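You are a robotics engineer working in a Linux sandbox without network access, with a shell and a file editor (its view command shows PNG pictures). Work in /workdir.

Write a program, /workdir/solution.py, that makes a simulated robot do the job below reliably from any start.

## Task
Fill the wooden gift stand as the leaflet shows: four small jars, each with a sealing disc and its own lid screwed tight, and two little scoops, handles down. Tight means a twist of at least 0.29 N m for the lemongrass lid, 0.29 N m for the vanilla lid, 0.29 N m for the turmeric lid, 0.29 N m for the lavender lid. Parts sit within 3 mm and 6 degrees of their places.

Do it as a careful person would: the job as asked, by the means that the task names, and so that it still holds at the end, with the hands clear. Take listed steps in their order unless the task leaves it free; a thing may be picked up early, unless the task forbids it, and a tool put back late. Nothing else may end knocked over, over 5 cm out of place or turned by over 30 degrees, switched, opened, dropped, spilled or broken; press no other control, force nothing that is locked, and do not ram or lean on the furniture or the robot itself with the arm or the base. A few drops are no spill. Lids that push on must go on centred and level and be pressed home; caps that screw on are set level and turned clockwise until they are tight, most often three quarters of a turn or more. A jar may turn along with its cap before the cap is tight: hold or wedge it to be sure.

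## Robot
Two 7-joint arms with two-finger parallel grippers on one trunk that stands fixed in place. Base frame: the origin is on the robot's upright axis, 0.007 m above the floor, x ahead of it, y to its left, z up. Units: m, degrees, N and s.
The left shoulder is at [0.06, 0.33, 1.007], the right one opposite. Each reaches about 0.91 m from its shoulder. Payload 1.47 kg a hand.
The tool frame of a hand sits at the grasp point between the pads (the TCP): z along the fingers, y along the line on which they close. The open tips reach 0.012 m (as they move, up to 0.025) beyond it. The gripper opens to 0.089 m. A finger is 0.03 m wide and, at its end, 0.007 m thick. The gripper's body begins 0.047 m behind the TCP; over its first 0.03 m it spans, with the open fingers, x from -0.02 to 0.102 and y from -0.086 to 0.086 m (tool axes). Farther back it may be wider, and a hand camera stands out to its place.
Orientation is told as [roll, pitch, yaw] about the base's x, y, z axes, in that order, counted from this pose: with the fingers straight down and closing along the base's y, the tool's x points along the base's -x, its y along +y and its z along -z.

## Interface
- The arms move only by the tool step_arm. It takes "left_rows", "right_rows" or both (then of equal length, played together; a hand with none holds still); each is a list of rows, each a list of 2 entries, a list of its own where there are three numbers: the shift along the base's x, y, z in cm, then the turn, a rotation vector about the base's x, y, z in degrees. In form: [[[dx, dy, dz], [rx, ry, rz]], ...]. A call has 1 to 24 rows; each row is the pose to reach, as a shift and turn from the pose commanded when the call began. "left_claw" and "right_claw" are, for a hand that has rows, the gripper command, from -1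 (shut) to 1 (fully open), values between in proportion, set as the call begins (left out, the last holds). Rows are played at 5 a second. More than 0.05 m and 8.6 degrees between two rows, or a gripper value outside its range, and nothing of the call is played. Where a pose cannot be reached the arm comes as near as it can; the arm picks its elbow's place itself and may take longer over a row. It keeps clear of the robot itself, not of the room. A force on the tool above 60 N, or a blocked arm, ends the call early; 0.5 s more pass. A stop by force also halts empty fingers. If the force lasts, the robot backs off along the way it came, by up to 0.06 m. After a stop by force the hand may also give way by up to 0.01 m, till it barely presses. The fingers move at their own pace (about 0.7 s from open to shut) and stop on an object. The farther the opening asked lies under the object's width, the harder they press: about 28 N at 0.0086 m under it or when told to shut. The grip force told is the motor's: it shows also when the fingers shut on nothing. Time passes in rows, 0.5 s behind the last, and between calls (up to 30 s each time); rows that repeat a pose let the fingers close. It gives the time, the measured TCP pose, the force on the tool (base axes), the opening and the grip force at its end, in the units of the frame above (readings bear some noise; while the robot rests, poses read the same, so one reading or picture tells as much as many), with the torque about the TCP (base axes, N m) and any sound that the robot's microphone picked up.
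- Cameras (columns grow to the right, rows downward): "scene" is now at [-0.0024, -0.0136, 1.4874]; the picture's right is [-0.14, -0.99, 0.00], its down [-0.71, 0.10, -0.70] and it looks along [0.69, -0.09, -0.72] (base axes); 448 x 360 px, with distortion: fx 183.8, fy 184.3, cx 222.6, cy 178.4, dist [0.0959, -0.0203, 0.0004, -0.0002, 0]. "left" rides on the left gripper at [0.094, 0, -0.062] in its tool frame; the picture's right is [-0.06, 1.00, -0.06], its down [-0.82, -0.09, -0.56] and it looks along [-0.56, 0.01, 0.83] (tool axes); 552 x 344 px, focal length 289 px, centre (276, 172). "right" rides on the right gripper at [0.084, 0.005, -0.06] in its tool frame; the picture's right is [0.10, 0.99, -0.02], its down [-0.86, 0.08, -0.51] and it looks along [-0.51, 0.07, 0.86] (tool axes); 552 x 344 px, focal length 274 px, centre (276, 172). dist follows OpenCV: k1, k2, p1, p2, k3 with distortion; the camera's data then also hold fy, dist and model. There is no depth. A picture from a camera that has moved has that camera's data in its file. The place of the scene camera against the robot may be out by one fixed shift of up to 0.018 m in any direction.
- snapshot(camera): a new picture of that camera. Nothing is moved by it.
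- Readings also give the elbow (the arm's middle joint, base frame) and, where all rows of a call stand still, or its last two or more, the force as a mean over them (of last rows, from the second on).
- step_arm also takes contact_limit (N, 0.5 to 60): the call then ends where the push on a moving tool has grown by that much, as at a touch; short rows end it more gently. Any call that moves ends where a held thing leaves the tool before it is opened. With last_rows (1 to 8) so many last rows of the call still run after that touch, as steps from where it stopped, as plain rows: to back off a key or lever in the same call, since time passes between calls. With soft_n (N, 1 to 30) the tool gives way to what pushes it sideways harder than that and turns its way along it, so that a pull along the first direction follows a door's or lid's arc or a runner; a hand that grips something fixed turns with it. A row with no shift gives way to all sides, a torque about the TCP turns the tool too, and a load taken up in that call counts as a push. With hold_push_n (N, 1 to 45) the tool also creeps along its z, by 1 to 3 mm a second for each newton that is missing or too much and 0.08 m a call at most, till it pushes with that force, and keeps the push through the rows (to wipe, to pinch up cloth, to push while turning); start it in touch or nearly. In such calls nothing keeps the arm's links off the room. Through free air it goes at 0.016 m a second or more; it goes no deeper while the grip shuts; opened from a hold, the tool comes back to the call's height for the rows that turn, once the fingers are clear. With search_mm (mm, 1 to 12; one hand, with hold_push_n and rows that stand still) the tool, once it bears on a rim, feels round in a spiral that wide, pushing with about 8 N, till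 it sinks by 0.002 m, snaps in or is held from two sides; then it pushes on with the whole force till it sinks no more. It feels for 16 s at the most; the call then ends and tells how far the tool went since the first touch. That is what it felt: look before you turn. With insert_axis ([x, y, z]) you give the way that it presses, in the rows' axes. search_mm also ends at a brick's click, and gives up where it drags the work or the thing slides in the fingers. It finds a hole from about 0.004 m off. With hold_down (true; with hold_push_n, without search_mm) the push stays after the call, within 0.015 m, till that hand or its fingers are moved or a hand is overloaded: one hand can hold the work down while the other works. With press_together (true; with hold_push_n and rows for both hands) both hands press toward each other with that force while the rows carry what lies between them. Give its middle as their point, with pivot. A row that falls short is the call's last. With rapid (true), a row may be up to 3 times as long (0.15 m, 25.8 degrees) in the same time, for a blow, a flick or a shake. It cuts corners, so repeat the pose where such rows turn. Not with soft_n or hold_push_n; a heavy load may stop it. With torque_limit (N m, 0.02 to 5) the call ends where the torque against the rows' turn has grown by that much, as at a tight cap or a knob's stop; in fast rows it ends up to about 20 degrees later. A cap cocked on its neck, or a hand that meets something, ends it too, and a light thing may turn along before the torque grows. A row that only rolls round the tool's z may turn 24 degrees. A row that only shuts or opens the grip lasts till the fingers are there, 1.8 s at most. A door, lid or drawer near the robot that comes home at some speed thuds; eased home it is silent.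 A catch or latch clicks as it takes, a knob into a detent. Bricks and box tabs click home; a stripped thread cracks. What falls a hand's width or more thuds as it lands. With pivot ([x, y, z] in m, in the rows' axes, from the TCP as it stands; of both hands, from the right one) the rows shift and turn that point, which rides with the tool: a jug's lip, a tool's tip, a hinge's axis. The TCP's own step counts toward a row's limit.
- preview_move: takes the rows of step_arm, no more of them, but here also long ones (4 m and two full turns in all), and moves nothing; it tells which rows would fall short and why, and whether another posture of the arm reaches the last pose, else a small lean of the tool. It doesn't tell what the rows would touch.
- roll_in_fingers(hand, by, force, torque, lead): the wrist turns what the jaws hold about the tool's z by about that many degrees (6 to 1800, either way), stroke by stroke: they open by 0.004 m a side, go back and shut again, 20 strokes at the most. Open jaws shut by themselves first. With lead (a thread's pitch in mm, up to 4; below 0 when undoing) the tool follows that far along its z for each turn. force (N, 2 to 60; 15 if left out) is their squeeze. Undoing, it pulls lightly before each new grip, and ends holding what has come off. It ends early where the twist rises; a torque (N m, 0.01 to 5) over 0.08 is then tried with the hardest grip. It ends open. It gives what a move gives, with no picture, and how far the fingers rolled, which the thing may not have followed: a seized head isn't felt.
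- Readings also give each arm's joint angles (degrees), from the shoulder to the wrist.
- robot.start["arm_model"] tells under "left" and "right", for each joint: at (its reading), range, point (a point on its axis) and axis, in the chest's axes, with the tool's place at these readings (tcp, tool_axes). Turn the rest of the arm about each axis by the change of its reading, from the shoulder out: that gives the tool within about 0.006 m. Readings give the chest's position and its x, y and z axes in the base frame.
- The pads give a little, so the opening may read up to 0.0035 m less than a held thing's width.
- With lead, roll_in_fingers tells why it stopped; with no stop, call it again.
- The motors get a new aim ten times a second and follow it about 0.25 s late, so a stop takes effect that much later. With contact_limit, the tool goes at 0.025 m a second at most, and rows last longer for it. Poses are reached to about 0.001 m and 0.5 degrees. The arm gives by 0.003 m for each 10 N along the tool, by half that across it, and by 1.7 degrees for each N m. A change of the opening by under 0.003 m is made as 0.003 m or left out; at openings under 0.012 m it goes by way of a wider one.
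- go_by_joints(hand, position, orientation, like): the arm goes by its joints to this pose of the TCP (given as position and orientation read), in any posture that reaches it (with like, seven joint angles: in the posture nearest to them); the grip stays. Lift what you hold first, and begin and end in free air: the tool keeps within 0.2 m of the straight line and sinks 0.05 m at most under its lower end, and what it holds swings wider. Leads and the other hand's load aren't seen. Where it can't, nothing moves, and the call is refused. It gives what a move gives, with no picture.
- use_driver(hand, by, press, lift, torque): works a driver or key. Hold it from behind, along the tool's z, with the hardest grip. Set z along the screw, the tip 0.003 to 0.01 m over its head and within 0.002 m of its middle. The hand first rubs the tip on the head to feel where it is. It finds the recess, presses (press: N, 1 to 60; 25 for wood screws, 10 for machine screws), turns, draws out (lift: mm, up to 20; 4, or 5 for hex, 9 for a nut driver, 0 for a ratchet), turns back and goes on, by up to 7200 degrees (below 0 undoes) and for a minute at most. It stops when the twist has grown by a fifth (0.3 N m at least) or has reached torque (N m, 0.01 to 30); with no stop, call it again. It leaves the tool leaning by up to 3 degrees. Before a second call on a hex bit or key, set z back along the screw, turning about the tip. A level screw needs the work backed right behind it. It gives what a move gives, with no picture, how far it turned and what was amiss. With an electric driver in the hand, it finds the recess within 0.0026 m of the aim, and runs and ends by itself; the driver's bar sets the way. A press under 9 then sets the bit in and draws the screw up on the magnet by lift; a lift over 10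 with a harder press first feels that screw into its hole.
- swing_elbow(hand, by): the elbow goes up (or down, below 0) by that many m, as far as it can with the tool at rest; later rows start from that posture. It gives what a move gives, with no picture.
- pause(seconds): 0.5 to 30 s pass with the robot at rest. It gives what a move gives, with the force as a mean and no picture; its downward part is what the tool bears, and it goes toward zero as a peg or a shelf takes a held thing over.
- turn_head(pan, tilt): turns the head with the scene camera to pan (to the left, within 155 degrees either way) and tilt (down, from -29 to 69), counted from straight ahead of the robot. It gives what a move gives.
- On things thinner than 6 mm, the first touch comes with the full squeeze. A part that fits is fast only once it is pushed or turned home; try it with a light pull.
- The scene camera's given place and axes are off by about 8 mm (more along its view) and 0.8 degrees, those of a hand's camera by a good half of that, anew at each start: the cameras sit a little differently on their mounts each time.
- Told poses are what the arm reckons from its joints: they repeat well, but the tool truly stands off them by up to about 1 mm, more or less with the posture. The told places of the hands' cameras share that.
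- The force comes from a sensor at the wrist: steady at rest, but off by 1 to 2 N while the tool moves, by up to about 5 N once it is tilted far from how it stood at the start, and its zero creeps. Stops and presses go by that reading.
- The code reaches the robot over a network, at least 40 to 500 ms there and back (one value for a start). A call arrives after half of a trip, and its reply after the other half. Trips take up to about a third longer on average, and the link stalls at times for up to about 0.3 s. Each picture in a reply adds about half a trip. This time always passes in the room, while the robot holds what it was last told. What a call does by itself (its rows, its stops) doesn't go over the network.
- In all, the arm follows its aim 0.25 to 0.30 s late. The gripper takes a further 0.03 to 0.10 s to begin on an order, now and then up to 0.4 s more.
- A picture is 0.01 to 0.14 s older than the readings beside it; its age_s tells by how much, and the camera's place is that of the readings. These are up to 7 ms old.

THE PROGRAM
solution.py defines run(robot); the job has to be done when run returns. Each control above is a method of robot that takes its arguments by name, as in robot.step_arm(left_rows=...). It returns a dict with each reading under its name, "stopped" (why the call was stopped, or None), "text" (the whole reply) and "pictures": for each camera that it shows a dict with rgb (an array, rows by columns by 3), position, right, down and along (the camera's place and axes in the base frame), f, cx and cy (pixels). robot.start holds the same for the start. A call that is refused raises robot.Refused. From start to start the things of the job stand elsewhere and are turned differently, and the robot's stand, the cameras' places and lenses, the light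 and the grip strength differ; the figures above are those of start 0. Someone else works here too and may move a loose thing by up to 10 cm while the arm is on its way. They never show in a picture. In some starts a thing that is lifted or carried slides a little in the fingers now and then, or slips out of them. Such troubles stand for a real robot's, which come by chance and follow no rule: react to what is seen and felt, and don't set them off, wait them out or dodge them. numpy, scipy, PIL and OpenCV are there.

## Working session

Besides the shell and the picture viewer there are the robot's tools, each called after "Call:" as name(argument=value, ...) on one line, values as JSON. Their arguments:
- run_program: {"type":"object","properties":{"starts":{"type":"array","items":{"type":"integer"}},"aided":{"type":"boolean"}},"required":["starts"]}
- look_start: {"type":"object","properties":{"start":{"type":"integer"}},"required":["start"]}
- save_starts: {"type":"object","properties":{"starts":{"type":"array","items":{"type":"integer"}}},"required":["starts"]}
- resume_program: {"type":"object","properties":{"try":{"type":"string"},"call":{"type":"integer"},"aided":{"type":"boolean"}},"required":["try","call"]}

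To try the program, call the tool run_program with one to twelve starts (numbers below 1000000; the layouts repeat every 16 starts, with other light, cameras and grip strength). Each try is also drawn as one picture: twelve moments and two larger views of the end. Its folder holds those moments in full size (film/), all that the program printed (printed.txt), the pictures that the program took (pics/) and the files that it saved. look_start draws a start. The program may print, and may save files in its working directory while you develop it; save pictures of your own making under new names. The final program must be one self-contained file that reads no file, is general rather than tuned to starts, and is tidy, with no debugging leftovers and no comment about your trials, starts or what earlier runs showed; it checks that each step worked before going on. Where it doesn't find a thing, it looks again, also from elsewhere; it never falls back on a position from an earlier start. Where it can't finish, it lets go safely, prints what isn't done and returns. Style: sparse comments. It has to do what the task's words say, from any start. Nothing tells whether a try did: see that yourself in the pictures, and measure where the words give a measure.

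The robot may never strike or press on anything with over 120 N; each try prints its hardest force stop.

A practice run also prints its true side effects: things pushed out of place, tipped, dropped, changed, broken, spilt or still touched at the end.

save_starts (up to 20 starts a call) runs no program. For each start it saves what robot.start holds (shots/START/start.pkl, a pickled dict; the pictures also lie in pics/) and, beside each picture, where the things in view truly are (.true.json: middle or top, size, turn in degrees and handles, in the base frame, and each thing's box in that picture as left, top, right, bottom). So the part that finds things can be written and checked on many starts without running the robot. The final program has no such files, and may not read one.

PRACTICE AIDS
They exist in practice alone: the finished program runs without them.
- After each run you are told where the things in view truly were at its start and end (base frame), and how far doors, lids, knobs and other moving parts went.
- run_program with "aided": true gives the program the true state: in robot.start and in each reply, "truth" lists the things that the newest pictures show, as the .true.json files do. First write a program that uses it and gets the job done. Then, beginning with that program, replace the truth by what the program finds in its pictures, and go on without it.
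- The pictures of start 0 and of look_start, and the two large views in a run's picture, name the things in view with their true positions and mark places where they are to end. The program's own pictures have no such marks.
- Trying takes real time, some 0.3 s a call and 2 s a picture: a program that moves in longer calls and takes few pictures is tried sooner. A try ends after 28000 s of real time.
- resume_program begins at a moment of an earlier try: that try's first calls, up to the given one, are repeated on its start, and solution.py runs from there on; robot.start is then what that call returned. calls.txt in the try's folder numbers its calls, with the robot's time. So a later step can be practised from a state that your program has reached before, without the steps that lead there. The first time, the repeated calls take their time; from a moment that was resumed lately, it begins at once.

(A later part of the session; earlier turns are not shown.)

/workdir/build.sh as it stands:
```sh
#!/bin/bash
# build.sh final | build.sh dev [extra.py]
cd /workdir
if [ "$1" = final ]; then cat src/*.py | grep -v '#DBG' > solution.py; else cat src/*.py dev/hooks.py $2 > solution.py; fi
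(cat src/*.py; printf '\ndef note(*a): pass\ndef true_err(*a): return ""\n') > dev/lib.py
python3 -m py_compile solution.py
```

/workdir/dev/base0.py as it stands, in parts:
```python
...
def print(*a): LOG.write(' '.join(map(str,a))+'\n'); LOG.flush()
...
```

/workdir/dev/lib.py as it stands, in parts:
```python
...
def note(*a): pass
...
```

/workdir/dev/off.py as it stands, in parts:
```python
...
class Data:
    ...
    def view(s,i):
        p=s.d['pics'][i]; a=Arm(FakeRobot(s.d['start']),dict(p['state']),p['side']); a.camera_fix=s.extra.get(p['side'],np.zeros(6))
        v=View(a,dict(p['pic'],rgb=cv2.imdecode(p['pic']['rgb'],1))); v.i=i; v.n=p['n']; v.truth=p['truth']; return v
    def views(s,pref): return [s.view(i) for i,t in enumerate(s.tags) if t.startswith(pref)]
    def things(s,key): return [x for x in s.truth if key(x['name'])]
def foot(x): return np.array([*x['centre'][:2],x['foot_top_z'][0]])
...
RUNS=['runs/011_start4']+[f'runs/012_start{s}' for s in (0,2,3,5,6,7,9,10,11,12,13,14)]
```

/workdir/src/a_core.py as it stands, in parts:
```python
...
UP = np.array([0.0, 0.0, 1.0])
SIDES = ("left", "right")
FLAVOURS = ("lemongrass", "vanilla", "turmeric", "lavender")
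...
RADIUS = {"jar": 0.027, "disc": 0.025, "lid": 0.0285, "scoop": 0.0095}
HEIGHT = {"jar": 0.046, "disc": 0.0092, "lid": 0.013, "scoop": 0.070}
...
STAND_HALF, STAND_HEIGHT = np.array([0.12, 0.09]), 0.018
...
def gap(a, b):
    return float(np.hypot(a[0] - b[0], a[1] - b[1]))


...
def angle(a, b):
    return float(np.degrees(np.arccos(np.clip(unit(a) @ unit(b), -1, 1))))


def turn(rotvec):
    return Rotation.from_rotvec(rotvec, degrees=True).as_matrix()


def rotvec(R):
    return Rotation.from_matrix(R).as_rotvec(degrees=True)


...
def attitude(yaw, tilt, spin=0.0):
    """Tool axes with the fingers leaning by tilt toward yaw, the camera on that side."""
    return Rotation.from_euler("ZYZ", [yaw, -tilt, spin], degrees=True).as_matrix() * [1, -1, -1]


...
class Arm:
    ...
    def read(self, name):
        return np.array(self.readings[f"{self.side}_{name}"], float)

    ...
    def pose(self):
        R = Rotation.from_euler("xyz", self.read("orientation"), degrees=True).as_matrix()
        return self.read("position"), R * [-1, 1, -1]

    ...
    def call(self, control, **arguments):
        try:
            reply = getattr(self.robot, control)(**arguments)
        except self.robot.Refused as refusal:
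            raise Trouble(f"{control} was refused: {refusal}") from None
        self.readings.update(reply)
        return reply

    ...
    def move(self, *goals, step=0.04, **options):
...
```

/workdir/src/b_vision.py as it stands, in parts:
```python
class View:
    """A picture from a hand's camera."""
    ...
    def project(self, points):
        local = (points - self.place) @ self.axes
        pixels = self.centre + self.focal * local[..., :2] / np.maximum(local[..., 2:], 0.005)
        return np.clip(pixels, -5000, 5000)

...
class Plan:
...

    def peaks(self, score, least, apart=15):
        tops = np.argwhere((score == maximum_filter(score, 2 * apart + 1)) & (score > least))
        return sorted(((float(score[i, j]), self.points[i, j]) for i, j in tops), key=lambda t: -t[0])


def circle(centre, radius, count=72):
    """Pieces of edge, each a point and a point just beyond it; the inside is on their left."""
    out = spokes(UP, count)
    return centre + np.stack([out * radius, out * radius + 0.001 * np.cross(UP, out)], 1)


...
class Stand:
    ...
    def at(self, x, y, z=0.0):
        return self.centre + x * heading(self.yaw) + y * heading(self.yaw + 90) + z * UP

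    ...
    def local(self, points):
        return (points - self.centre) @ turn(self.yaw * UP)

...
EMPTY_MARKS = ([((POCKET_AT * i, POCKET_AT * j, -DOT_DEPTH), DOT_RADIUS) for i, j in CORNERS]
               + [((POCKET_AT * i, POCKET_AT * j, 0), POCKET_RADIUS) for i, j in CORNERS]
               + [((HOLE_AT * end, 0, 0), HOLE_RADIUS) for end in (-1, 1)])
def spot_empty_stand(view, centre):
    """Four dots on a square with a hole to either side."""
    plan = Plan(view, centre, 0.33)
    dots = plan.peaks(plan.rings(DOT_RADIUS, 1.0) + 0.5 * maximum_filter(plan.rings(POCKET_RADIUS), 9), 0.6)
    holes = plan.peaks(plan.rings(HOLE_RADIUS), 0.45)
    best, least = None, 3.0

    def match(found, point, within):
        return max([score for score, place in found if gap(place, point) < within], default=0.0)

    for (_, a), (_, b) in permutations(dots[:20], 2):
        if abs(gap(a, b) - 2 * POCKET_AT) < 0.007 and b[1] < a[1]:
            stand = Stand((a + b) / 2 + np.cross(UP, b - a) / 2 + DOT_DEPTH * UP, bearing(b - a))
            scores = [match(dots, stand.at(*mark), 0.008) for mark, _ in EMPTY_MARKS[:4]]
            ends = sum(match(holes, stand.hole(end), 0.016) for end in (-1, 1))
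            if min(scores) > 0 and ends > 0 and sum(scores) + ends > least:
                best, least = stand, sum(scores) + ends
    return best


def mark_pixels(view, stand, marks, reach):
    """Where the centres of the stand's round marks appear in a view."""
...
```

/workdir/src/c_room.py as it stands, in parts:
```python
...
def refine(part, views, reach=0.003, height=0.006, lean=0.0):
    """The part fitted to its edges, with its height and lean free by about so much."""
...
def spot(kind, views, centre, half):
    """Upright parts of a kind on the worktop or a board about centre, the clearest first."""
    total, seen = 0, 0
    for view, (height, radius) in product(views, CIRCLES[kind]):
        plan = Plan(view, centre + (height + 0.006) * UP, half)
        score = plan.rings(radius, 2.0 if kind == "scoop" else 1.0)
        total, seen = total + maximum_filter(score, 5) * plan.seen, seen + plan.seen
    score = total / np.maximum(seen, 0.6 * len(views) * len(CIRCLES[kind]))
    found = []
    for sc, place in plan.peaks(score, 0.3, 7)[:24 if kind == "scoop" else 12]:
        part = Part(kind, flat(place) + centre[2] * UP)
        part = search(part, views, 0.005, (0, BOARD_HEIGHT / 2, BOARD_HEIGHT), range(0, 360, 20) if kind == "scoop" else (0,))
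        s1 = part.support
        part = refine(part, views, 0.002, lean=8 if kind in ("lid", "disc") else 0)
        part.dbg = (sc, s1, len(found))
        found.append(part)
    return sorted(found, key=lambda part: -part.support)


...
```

```bash
cd /workdir && python3 - <<'E'
b=open('src/b_vision.py').read()
i=b.index('    def peaks'); j=b.index('def circle')
b=b[:i]+'''    def peaks(self, score, least, count=20, apart=15):
        score, found = score.copy(), []
        while len(found) < count and score.max() > least:
            i, j = np.unravel_index(score.argmax(), score.shape)
            found.append((float(score[i, j]), self.points[i, j]))
            cv2.circle(score, (int(j), int(i)), apart, 0, -1)
        return found


'''+b[j:]
b=b.replace('dots[:20]','dots')
open('src/b_vision.py','w').write(b)
c=open('src/c_room.py').read()
c=c.replace('plan.peaks(score, 0.3, 7)[:24 if kind == "scoop" else 12]','plan.peaks(score, 0.3, 12, round(1000 * RADIUS[kind]))')
open('src/c_room.py','w').write(c)
E
./build.sh dev dev/collect.py
cat > /tmp/t.py <<'E'
import sys,time; sys.path.insert(0,'/workdir/dev')
from off import *
for r in RUNS[6:11]:
    D=Data(r); V=[D.view(i) for i in range(len(D.tags))]
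    for s in SIDES:
        W=[v for v in V if v.arm.side==s]; o=np.array([v.tool[1].T@(v.told_place-v.tool[0]) for v in W]); e=np.linalg.norm(o-np.median(o,0),axis=1)*1000
        print(r[-2:],s,np.round(np.median(e),2),[(v.n,D.tags[v.i][:7],round(x,1),round(D.d['pics'][v.i]['pic']['age_s'],2)) for v,x in zip(W,e.tolist()) if x>.3])
D=Data(RUNS[7]); V=D.views('lsurvey')+D.views('back little')+D.views('hover little')
F=spot('scoop',V[:4],D.stand.centre+[0,.25,-STAND_HEIGHT],.22)[:2]
for v in V:
    print(v.n,[ (np.round(1000*(q.foot-p.foot),1),round(q.support,2)) for p in F for q in [refine(p,[v],height=0)]])
print(D.d['pics'][0]['pic'].keys())
E
python3 /tmp/t.py; grep -E "^(69|71|73|75) " runs/012_start9/mycalls.txt | cut -c1-220
```

```text
t7 left 0.33 [(53, 'cal', 0.4, 0.11), (55, 'cal', 0.3, 0.12), (61, 'cal', 0.4, 0.13), (68, 'leaflet', 0.7, 0.11), (70, 'lsurvey', 0.7, 0.12), (72, 'lsurvey', 0.4, 0.13), (76, 'lsurvey', 0.7, 0.11), (78, 'back sm', 0.3, 0.13), (80, 'hover s', 0.3, 0.13), (86, 'back sm', 0.4, 0.11), (88, 'hover s', 0.7, 0.13), (90, 'back sm', 0.4, 0.13), (100, 'hover l', 0.3, 0.12)]
t7 right 0.24 [(6, 'find', 0.4, 0.11), (14, 'cal', 0.7, 0.13), (18, 'cal', 0.5, 0.11), (24, 'rsurvey', 0.4, 0.11), (30, 'back se', 0.3, 0.11), (36, 'hover l', 0.7, 0.11), (40, 'hover v', 0.4, 0.13), (46, 'back la', 0.4, 0.12), (48, 'hover l', 0.4, 0.13)]
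t9 left 0.35 [(53, 'cal', 0.3, 0.08), (57, 'cal', 0.4, 0.07), (59, 'cal', 0.7, 0.09), (61, 'cal', 0.4, 0.08), (63, 'cal', 0.4, 0.07), (66, 'leaflet', 0.4, 0.07), (68, 'leaflet', 0.4, 0.07), (70, 'lsurvey', 0.4, 0.06), (72, 'lsurvey', 0.3, 0.09), (76, 'lsurvey', 0.3, 0.06), (80, 'hover s', 0.9, 0.08), (86, 'back sm', 0.4, 0.07), (88, 'hover s', 0.4, 0.07), (92, 'hover s', 0.5, 0.08), (94, 'back li', 0.4, 0.08), (96, 'hover l', 0.3, 0.07), (100, 'hover l', 0.3, 0.08)]
t9 right 0.35 [(6, 'find', 0.5, 0.08), (14, 'cal', 0.9, 0.07), (16, 'cal', 0.4, 0.07), (18, 'cal', 0.3, 0.09), (26, 'back se', 0.4, 0.09), (28, 'hover s', 0.3, 0.06), (34, 'back le', 0.7, 0.08), (36, 'hover l', 0.4, 0.08), (38, 'back va', 0.4, 0.09), (40, 'hover v', 0.5, 0.07), (42, 'back tu', 0.7, 0.09), (44, 'hover t', 0.4, 0.06), (46, 'back la', 0.3, 0.07), (48, 'hover l', 0.8, 0.09)]
10 left 0.42 [(53, 'cal', 0.6, 0.05), (55, 'cal', 0.3, 0.06), (57, 'cal', 0.4, 0.03), (59, 'cal', 0.4, 0.03), (61, 'cal', 0.4, 0.04), (63, 'cal', 0.4, 0.03), (66, 'leaflet', 0.5, 0.05), (72, 'lsurvey', 1.0, 0.03), (74, 'lsurvey', 0.4, 0.03), (76, 'lsurvey', 0.8, 0.05), (78, 'back sm', 0.7, 0.04), (80, 'hover s', 0.6, 0.05), (82, 'back sm', 1.0, 0.05), (84, 'hover s', 0.4, 0.04), (86, 'back sm', 0.3, 0.05), (88, 'hover s', 0.4, 0.03), (94, 'back li', 0.8, 0.04), (96, 'hover l', 0.4, 0.05)]
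10 right 0.51 [(6, 'find', 0.9, 0.03), (8, 'cal', 0.5, 0.03), (10, 'cal', 0.5, 0.02), (12, 'cal', 0.3, 0.04), (14, 'cal', 0.5, 0.03), (16, 'cal', 0.4, 0.03), (20, 'cal', 0.6, 0.04), (22, 'rsurvey', 0.4, 0.03), (24, 'rsurvey', 0.7, 0.05), (26, 'back se', 0.3, 0.05), (28, 'hover s', 0.5, 0.04), (30, 'back se', 0.5, 0.05), (32, 'hover s', 0.5, 0.04), (34, 'back le', 0.6, 0.05), (38, 'back va', 0.5, 0.04), (40, 'hover v', 0.6, 0.03), (42, 'back tu', 0.3, 0.05), (44, 'hover t', 0.6, 0.03), (46, 'back la', 0.6, 0.05), (48, 'hover l', 0.9, 0.02)]
11 left 0.37 [(51, 'cal', 0.5, 0.04), (53, 'cal', 0.4, 0.01), (59, 'cal', 0.3, 0.04), (61, 'cal', 1.2, 0.04), (68, 'leaflet', 0.5, 0.03), (70, 'lsurvey', 0.3, 0.04), (72, 'lsurvey', 1.2, 0.03), (76, 'lsurvey', 0.6, 0.04), (78, 'back sm', 0.8, 0.03), (80, 'hover s', 0.3, 0.03), (82, 'back sm', 0.4, 0.03), (84, 'hover s', 0.3, 0.02), (86, 'back sm', 0.7, 0.02), (88, 'hover s', 0.5, 0.04), (92, 'hover s', 0.4, 0.03), (94, 'back li', 0.5, 0.03), (96, 'hover l', 0.6, 0.03)]
11 right 0.35 [(6, 'find', 0.5, 0.02), (10, 'cal', 0.5, 0.03), (16, 'cal', 0.7, 0.02), (22, 'rsurvey', 0.4, 0.04), (24, 'rsurvey', 0.4, 0.03), (26, 'back se', 0.3, 0.04), (28, 'hover s', 0.3, 0.03), (30, 'back se', 0.4, 0.03), (32, 'hover s', 0.3, 0.04), (34, 'back le', 0.4, 0.04), (36, 'hover l', 0.6, 0.05), (38, 'back va', 0.4, 0.04), (42, 'back tu', 0.4, 0.03), (44, 'hover t', 0.3, 0.05), (48, 'hover l', 0.5, 0.04)]
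12 left 0.38 [(51, 'cal', 0.7, 0.04), (53, 'cal', 0.4, 0.04), (55, 'cal', 0.3, 0.03), (59, 'cal', 0.4, 0.03), (61, 'cal', 0.4, 0.04), (63, 'cal', 0.6, 0.02), (66, 'leaflet', 0.4, 0.03), (68, 'leaflet', 1.0, 0.03), (70, 'lsurvey', 0.9, 0.02), (72, 'lsurvey', 0.8, 0.02), (74, 'lsurvey', 0.3, 0.03), (76, 'lsurvey', 0.4, 0.04), (78, 'back sm', 0.5, 0.03), (80, 'hover s', 0.4, 0.03), (82, 'back sm', 0.7, 0.05), (86, 'back sm', 0.4, 0.04), (88, 'hover s', 0.6, 0.02), (90, 'back sm', 0.3, 0.02), (92, 'hover s', 0.4, 0.02), (96, 'hover l', 0.6, 0.03), (100, 'hover l', 0.3, 0.02)]
12 right 0.48 [(6, 'find', 0.5, 0.05), (8, 'cal', 0.5, 0.04), (10, 'cal', 0.5, 0.02), (12, 'cal', 0.4, 0.05), (14, 'cal', 0.3, 0.03), (16, 'cal', 0.5, 0.03), (18, 'cal', 0.6, 0.05), (20, 'cal', 0.9, 0.04), (22, 'rsurvey', 0.5, 0.02), (24, 'rsurvey', 0.5, 0.04), (30, 'back se', 1.0, 0.03), (34, 'back le', 0.8, 0.02), (36, 'hover l', 0.6, 0.04), (38, 'back va', 0.4, 0.04), (40, 'hover v', 0.5, 0.04), (48, 'hover l', 0.3, 0.04)]
70 [(array([-1.4,  0.4,  0. ]), 1.0), (array([-1.9,  0.2,  0. ]), 1.0)]
72 [(array([-1.2,  2. ,  0. ]), 0.78), (array([-0.7,  1.2,  0. ]), 0.97)]
74 [(array([ 0.1, -0.3,  0. ]), 0.94), (array([-0.3, -0.8,  0. ]), 1.0)]
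76 [(array([0.2, 0.9, 0. ]), 1.0), (array([0.5, 0.3, 0. ]), 1.0)]
94 [(array([ 0.4, -0.7,  0. ]), 1.0), (array([0., 0., 0.]), 0.0)]
98 [(array([-0.7,  1. ,  0. ]), 1.0), (array([0.2, 0.2, 0. ]), 1.0)]
96 [(array([0.1, 0.3, 0. ]), 1.0), (array([ 0.6, -0.5,  0. ]), 1.0)]
100 [(array([0., 0., 0.]), 0.0), (array([-0.4,  1.2,  0. ]), 1.0)]
dict_keys(['position', 'right', 'down', 'along', 'f', 'cx', 'cy', 'age_s', 'rgb'])
69 99.3 l  [4] [0.411, 0.3294, 1.2237] [-0.1, 33.1, 179.7] F[-0.7, 0.1, 0.1] T-0.02 w0.0888/0.0 q[-13, -46, 7, 124, 9, 68, -8]   
71 101.3 l  [5] [0.5102, 0.2503, 1.1942] [-0.1, 33.0, 179.8] F[-0.4, 0.5, 0.7] T-0.05 w0.0888/0.1 q[-16, -29, 21, 118, 8, 56, 3]   
73 103.1 l  [5] [0.3903, 0.2305, 1.1133] [-0.1, 33.1, 179.8] F[-0.3, 0.2, 0.3] T-0.03 w0.0888/0.1 q[-7, -55, 20, 145, 13, 55, 5]   
75 104.8 l  [4] [0.4704, 0.1803, 1.0936] [-0.1, 33.0, 179.8] F[-0.4, -0.1, 0.1] T0.01 w0.0888/0.1 q[-14, -37, 32, 137, 13, 44, 11]   
```

```bash
cd /workdir && cat > dev/settle.py <<'E'
def dev_run(robot):
    rd=dict(robot.start); a=Arm(robot,rd,'left')
    p,R=a.pose; R1=R@turn(-a.read('joint angles')[6]*a.roll_sense*UP); p1=np.array([p[0],p[1],max(p[2],1.21)])
    a.move((p1,R),(p1,R1),a.rest)
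    st=Stand(np.array([.5105,.0302,.9139]),-87.4); a.camera_fix=np.array([0,-.0004,-.0029,-.3377,-.256,.389])
    for P in [([.45,.1,1.15],attitude(-20,33)),([.5,.05,1.1],attitude(-10,25)),([.45,.1,1.15],attitude(-20,33))]:
        P=(np.array(P[0]),P[1]); a.move(P)
        for k in range(4):
            v=View(a,a.call('snapshot',camera='left')['pictures']['left'])
            m=mark_pixels(v,st,EMPTY_MARKS,.003); e=np.mean([px-v.project(st.at(*mk)) for _,mk,px in m],0)
            note(rd['clock'],np.round(1000*(a.pose[0]-P[0]),2),np.round(rotvec(a.pose[1]@P[1].T),2),'cam',np.round(1000*P[1].T@(v.told_place-P[0]),2),np.round(rotvec(P[1].T@v.told_axes),2),'px',np.round(np.mean([px for _,_,px in m[:4]],0),2),np.round(e,2),rd['chest position'])
            if k: a.call('pause',seconds=.5)
E
./build.sh dev dev/settle.py
```

```text
(no output)
```

Call:
run_program(starts=[9], aided=true)

```text
start 9: the program ran to its end; ended at 28 s after 26 calls; force stops 0; side effects: none; picture: runs/013_start9/film.png
truly, at the start (base frame, m): gift stand middle [0.511, 0.03, 0.905], turned -87.0 degrees; small lemongrass jar middle [0.503, 0.256, 0.927], turned -101.0 degrees; sealing disc middle [0.49, -0.15, 0.909], turned -178.0 degrees; small vanilla jar middle [0.491, 0.351, 0.927], turned -106.0 degrees; sealing disc middle [0.493, -0.224, 0.909], turned -178.0 degrees; small turmeric jar middle [0.57, 0.277, 0.927], turned 18.0 degrees; sealing disc middle [0.495, -0.299, 0.909], turned -178.0 degrees; small lavender jar middle [0.583, 0.343, 0.927], turned 134.0 degrees; sealing disc middle [0.498, -0.373, 0.909], turned -178.0 degrees; little wooden scoop middle [0.459, 0.191, 0.939], turned -93.0 degrees; little wooden scoop middle [0.583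, 0.185, 0.939], turned -100.0 degrees; lemongrass lid middle [0.58, -0.208, 0.911], turned 62.0 degrees; vanilla lid middle [0.582, -0.305, 0.911], turned -84.0 degrees; turmeric lid middle [0.616, -0.403, 0.907], turned -116.0 degrees; lavender lid middle [0.557, -0.142, 0.911], turned -70.0 degrees; jar board middle [0.528, 0.284, 0.904], turned -88.0 degrees
truly, at the end (base frame, m): gift stand middle [0.511, 0.03, 0.905], turned -87.0 degrees; small lemongrass jar middle [0.503, 0.256, 0.927], turned -101.0 degrees; sealing disc middle [0.49, -0.15, 0.909], turned -178.0 degrees; small vanilla jar middle [0.491, 0.351, 0.927], turned -106.0 degrees; sealing disc middle [0.493, -0.224, 0.909], turned -178.0 degrees; small turmeric jar middle [0.57, 0.277, 0.927], turned 18.0 degrees; sealing disc middle [0.495, -0.299, 0.909], turned -178.0 degrees; small lavender jar middle [0.583, 0.343, 0.927], turned 134.0 degrees; sealing disc middle [0.498, -0.373, 0.909], turned -178.0 degrees; little wooden scoop middle [0.459, 0.191, 0.939], turned -93.0 degrees; little wooden scoop middle [0.583, 0.185, 0.939], turned -100.0 degrees; lemongrass lid middle [0.58, -0.208, 0.911], turned 62.0 degrees; vanilla lid middle [0.582, -0.305, 0.911], turned -84.0 degrees; turmeric lid middle [0.616, -0.403, 0.907], turned -116.0 degrees; lavender lid middle [0.557, -0.142, 0.911], turned -70.0 degrees; jar board middle [0.528, 0.284, 0.904], turned -88.0 degrees
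truly, parts that move: power key slides from 0 (shut) to 2 (open) mm: -0 at the start, -0 to -0 on the way, -0 at the end
```

```bash
cd /workdir && cat $(ls -dt runs/* | head -1)/log.txt
```

```text
[4] 10.7000 [-0.4 -0.7  0.1] [-0.12  0.15  0.19] cam [ 92.22  -4.17 -63.52] [-21.55 -20.92  87.09] px [310.01 170.51] [0.01 0.52] [0.0001, -0.0002, 1.007]
[5] 10.7000 [-0.4 -0.7  0.1] [-0.12  0.15  0.19] cam [ 92.2   -4.08 -63.42] [-21.55 -20.93  87.1 ] px [309.99 170.4 ] [-0.01  0.45] [0.0001, -0.0002, 1.007]
[7] 12.4000 [-0.4 -0.8 -0.1] [-0.12  0.15  0.19] cam [ 92.22  -4.17 -63.52] [-21.55 -20.93  87.09] px [310.03 170.46] [-0.04  0.51] [0.0001, -0.0002, 1.007]
[9] 13.8000 [-0.4 -0.8 -0.1] [-0.12  0.15  0.19] cam [ 92.22  -4.17 -63.52] [-21.55 -20.93  87.09] px [310.06 170.58] [-0.02  0.56] [0.0001, -0.0002, 1.007]
[12] 17.5000 [-0.3  0.7 -0.3] [-0.2  -0.07  0.02] cam [ 91.81  -5.76 -63.77] [-21.47 -20.8   87.28] px [293.93 198.8 ] [-0.61  0.25] [0.0001, -0.0002, 1.007]
[13] 17.5000 [-0.3  0.7 -0.3] [-0.2  -0.07  0.02] cam [ 91.74  -5.64 -63.81] [-21.48 -20.8   87.29] px [293.83 198.69] [-0.61  0.29] [0.0001, -0.0002, 1.007]
[15] 19.2000 [-0.3  0.6 -0.4] [-0.18  0.03  0.02] cam [ 91.69  -5.64 -63.72] [-21.48 -20.8   87.29] px [293.76 198.73] [-0.67  0.32] [0.0001, -0.0002, 1.007]
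[17] 20.6000 [-0.4  0.6 -0.3] [-0.18  0.03  0.02] cam [ 91.69  -5.64 -63.72] [-21.48 -20.8   87.29] px [293.78 198.73] [-0.68  0.29] [0.0001, -0.0002, 1.007]
[20] 23.5000 [-0.3  0.6  0.2] [-0.09  0.25 -0.01] cam [ 92.08  -5.63 -63.49] [-21.65 -21.    87.18] px [310.94 169.9 ] [-0.21  0.51] [0.0001, -0.0002, 1.007]
[21] 23.5000 [-0.3  0.6  0.2] [-0.09  0.25 -0.01] cam [ 92.27  -5.6  -63.37] [-21.66 -21.03  87.16] px [310.93 169.94] [-0.22  0.55] [0.0001, -0.0002, 1.007]
[23] 25.4000 [-0.1  0.5  0. ] [-0.09  0.25  0.09] cam [ 92.22  -5.6  -63.29] [-21.66 -21.03  87.16] px [310.9  169.97] [-0.26  0.55] [0.0001, -0.0002, 1.007]
[25] 26.8000 [-0.1  0.5  0. ] [-0.09  0.25  0.09] cam [ 92.22  -5.6  -63.29] [-21.66 -21.03  87.16] px [310.93 170.02] [-0.24  0.58] [0.0001, -0.0002, 1.007]
[26] END real 21 cpu 1 pics 12
```

```bash
cd /workdir && cat > dev/evalspot.py <<'E'
import sys,time; sys.path.insert(0,'/workdir/dev')
from off import *
KEY={'jar':lambda n:n.startswith('small'),'scoop':lambda n:n.startswith('little'),'disc':lambda n:n.endswith('disc'),'lid':lambda n:n.split()[0] in FLAVOURS}
for kind in KEY:
  TP=[];FP=[];miss=[]
  for r in RUNS:
    D=Data(r); left=kind in('jar','scoop')
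    V=D.views('lsurvey') if left else D.views('rsurvey')
    F=spot(kind,V,D.stand.centre+[0,.25 if left else -.32,-STAND_HEIGHT],.3)
    T=D.things(KEY[kind]); got=set()
    for p in F:
        x=min(T,key=lambda x:gap(foot(x),p.foot)); g=gap(foot(x),p.foot)
        if g<.004: TP.append([p.support,*p.dbg,1000*gap(p.at(HEIGHT[kind]/2),foot(x)),1000*(p.at(HEIGHT[kind]/2)[2]-x['centre'][2]),angle(p.axis,UP)-x['tilt']]); got.add(id(x))
        elif (abs(D.stand.local(p.foot)[:2])>STAND_HALF).any() and g>RADIUS[kind]*1.5: FP.append((round(p.dbg[1],2).item(),round(p.support,2),r[-2:],np.round(p.foot-D.stand.centre,2)[:2].tolist()))
    if len(got)<len(T): miss.append(r)
  TP=np.array(TP); print(kind,'miss',miss,'\n min',TP.min(0),'\n max',TP.max(0),'\n FP',sorted(FP)[::-1][:7])
E
python3 dev/evalspot.py
```

```text
jar miss [] 
 min [ 0.5677  0.6091  0.6129  0.      0.0588 -8.0739  0.    ] 
 max [0.8611 0.8178 0.8386 6.     2.4893 2.3159 0.    ] 
 FP [(0.45, 0.44, '14', [0.21, 0.31]), (0.44, 0.54, 't6', [0.17, 0.31]), (0.43, 0.42, '14', [0.2, 0.25]), (0.43, 0.31, 't9', [0.2, 0.28]), (0.42, 0.51, 't6', [0.17, 0.13]), (0.4, 0.48, 't4', [0.16, 0.2]), (0.4, 0.43, 't9', [0.2, 0.1])]
scoop miss [] 
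 min [ 0.5069  0.3147  0.6486  0.      0.144  -3.1838  0.    ] 
 max [1.     0.692  0.925  4.     1.9732 0.9404 0.    ] 
 FP [(0.74, 0.57, 't6', [0.16, 0.29]), (0.73, 0.48, '14', [0.18, 0.15]), (0.72, 0.6, '14', [0.2, 0.29]), (0.72, 0.5, '14', [0.18, 0.31]), (0.72, 0.47, '14', [0.17, 0.15]), (0.71, 0.5, 't9', [0.19, 0.26]), (0.69, 0.55, '14', [0.19, 0.27])]
disc miss [] 
 min [ 0.7639  0.736   0.8165  0.      0.1162 -1.4192  0.0484] 
 max [1.     0.9331 0.9809 4.     1.5047 1.7213 3.3591] 
 FP [(0.88, 0.49, '10', [0.01, -0.42]), (0.87, 0.46, 't6', [0.01, -0.3]), (0.87, 0.46, '13', [0.1, -0.44]), (0.86, 0.44, '14', [0.09, -0.39]), (0.84, 0.43, 't4', [0.05, -0.39]), (0.83, 0.44, 't3', [0.04, -0.35]), (0.83, 0.4, 't0', [0.04, -0.42])]
lid miss [] 
 min [ 0.8646  0.7636  0.8225  0.      0.1199 -2.0814 -1.0352] 
 max [1.     0.9619 0.9734 3.     1.9058 1.473  3.6158] 
 FP [(0.48, 0.47, 't6', [0.13, -0.53]), (0.47, 0.53, 't3', [-0.05, -0.21]), (0.47, 0.38, '11', [-0.04, -0.23]), (0.46, 0.51, 't3', [-0.05, -0.28]), (0.46, 0.34, 't0', [0.21, -0.51]), (0.45, 0.57, '10', [-0.1, -0.36]), (0.45, 0.4, 't4', [-0.06, -0.2])]
```

```bash
cd /workdir && ls shots/0 shots/0/pics; stat -c '%y %n' runs/012_start*/data.pkl | cut -c12-19,36- | tr '\n' ' '; cat > /tmp/t.py <<'E'
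import json,glob,numpy as np,collections
R=collections.defaultdict(list)
for s in range(16):
    T={}
    for f in glob.glob(f'shots/{s}/**/*.true.json',recursive=True):
        j=json.load(open(f)); j=j if isinstance(j,list) else j.get('things',j)
        for x in j: T[x['name'],tuple(x['centre'])]=x
    st=[x for x in T.values() if x['name']=='gift stand'][0]
    for x in T.values():
        if 'size' not in x or x['name'].startswith(('small','sealing','gift')): continue
        a=np.radians(x['yaw']); hx=(abs(np.cos(a))*x['size'][0]+abs(np.sin(a))*x['size'][1])/2
        if abs(x['size'][0]-x['size'][1])<.002: hx=x['size'][0]/2
        R[x['name']].append([x['centre'][0]-hx-st['centre'][0],x['centre'][1]-st['centre'][1],x['foot_top_z'][1]-st['foot_top_z'][0],*x['size'][:2]])
print()
for k,v in R.items(): v=np.array(v); print(k,len(v),'front',v[:,0].min().round(3),v[:,0].max().round(3),'y',v[:,1].min().round(2),v[:,1].max().round(2),'h',v[:,2].max().round(3),v[0,3:])
E
python3 /tmp/t.py
```

```text
shots/0:
pics
start.pkl

shots/0/pics:
000_left.json
000_left.png
000_left.true.json
000_right.json
000_right.png
000_right.true.json
000_scene.json
000_scene.png
000_scene.true.json
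05:30:10 runs/012_start0/data.pkl 05:30:05 runs/012_start10/data.pkl 05:30:36 runs/012_start11/data.pkl 05:29:48 runs/012_start12/data.pkl 05:30:40 runs/012_start13/data.pkl 05:30:16 runs/012_start14/data.pkl 05:29:50 runs/012_start2/data.pkl 05:30:13 runs/012_start3/data.pkl 05:29:50 runs/012_start5/data.pkl 05:29:50 runs/012_start6/data.pkl 05:30:32 runs/012_start7/data.pkl 05:30:38 runs/012_start9/data.pkl 
little wooden scoop 32 front -0.131 0.1 y 0.14 0.28 h 0.078 [0.019 0.019]
lemongrass lid 16 front -0.055 0.058 y -0.42 -0.17 h 0.022 [0.057 0.057]
vanilla lid 16 front -0.093 0.075 y -0.42 -0.17 h 0.022 [0.057 0.057]
turmeric lid 16 front -0.021 0.077 y -0.44 -0.18 h 0.028 [0.057 0.057]
lavender lid 16 front -0.053 0.068 y -0.45 -0.17 h 0.022 [0.057 0.057]
jar board 6 front -0.113 -0.072 y 0.25 0.27 h 0.016 [0.22 0.17]
lid board 2 front -0.183 -0.095 y -0.3 -0.28 h 0.008 [0.286 0.17 ]
jar leaflet 4 front -0.16 -0.044 y 0.59 0.61 h 0.266 [0.42  0.193]
jar lid 1 front 0.088 0.088 y -0.75 -0.75 h 0.014 [0.072 0.072]
```

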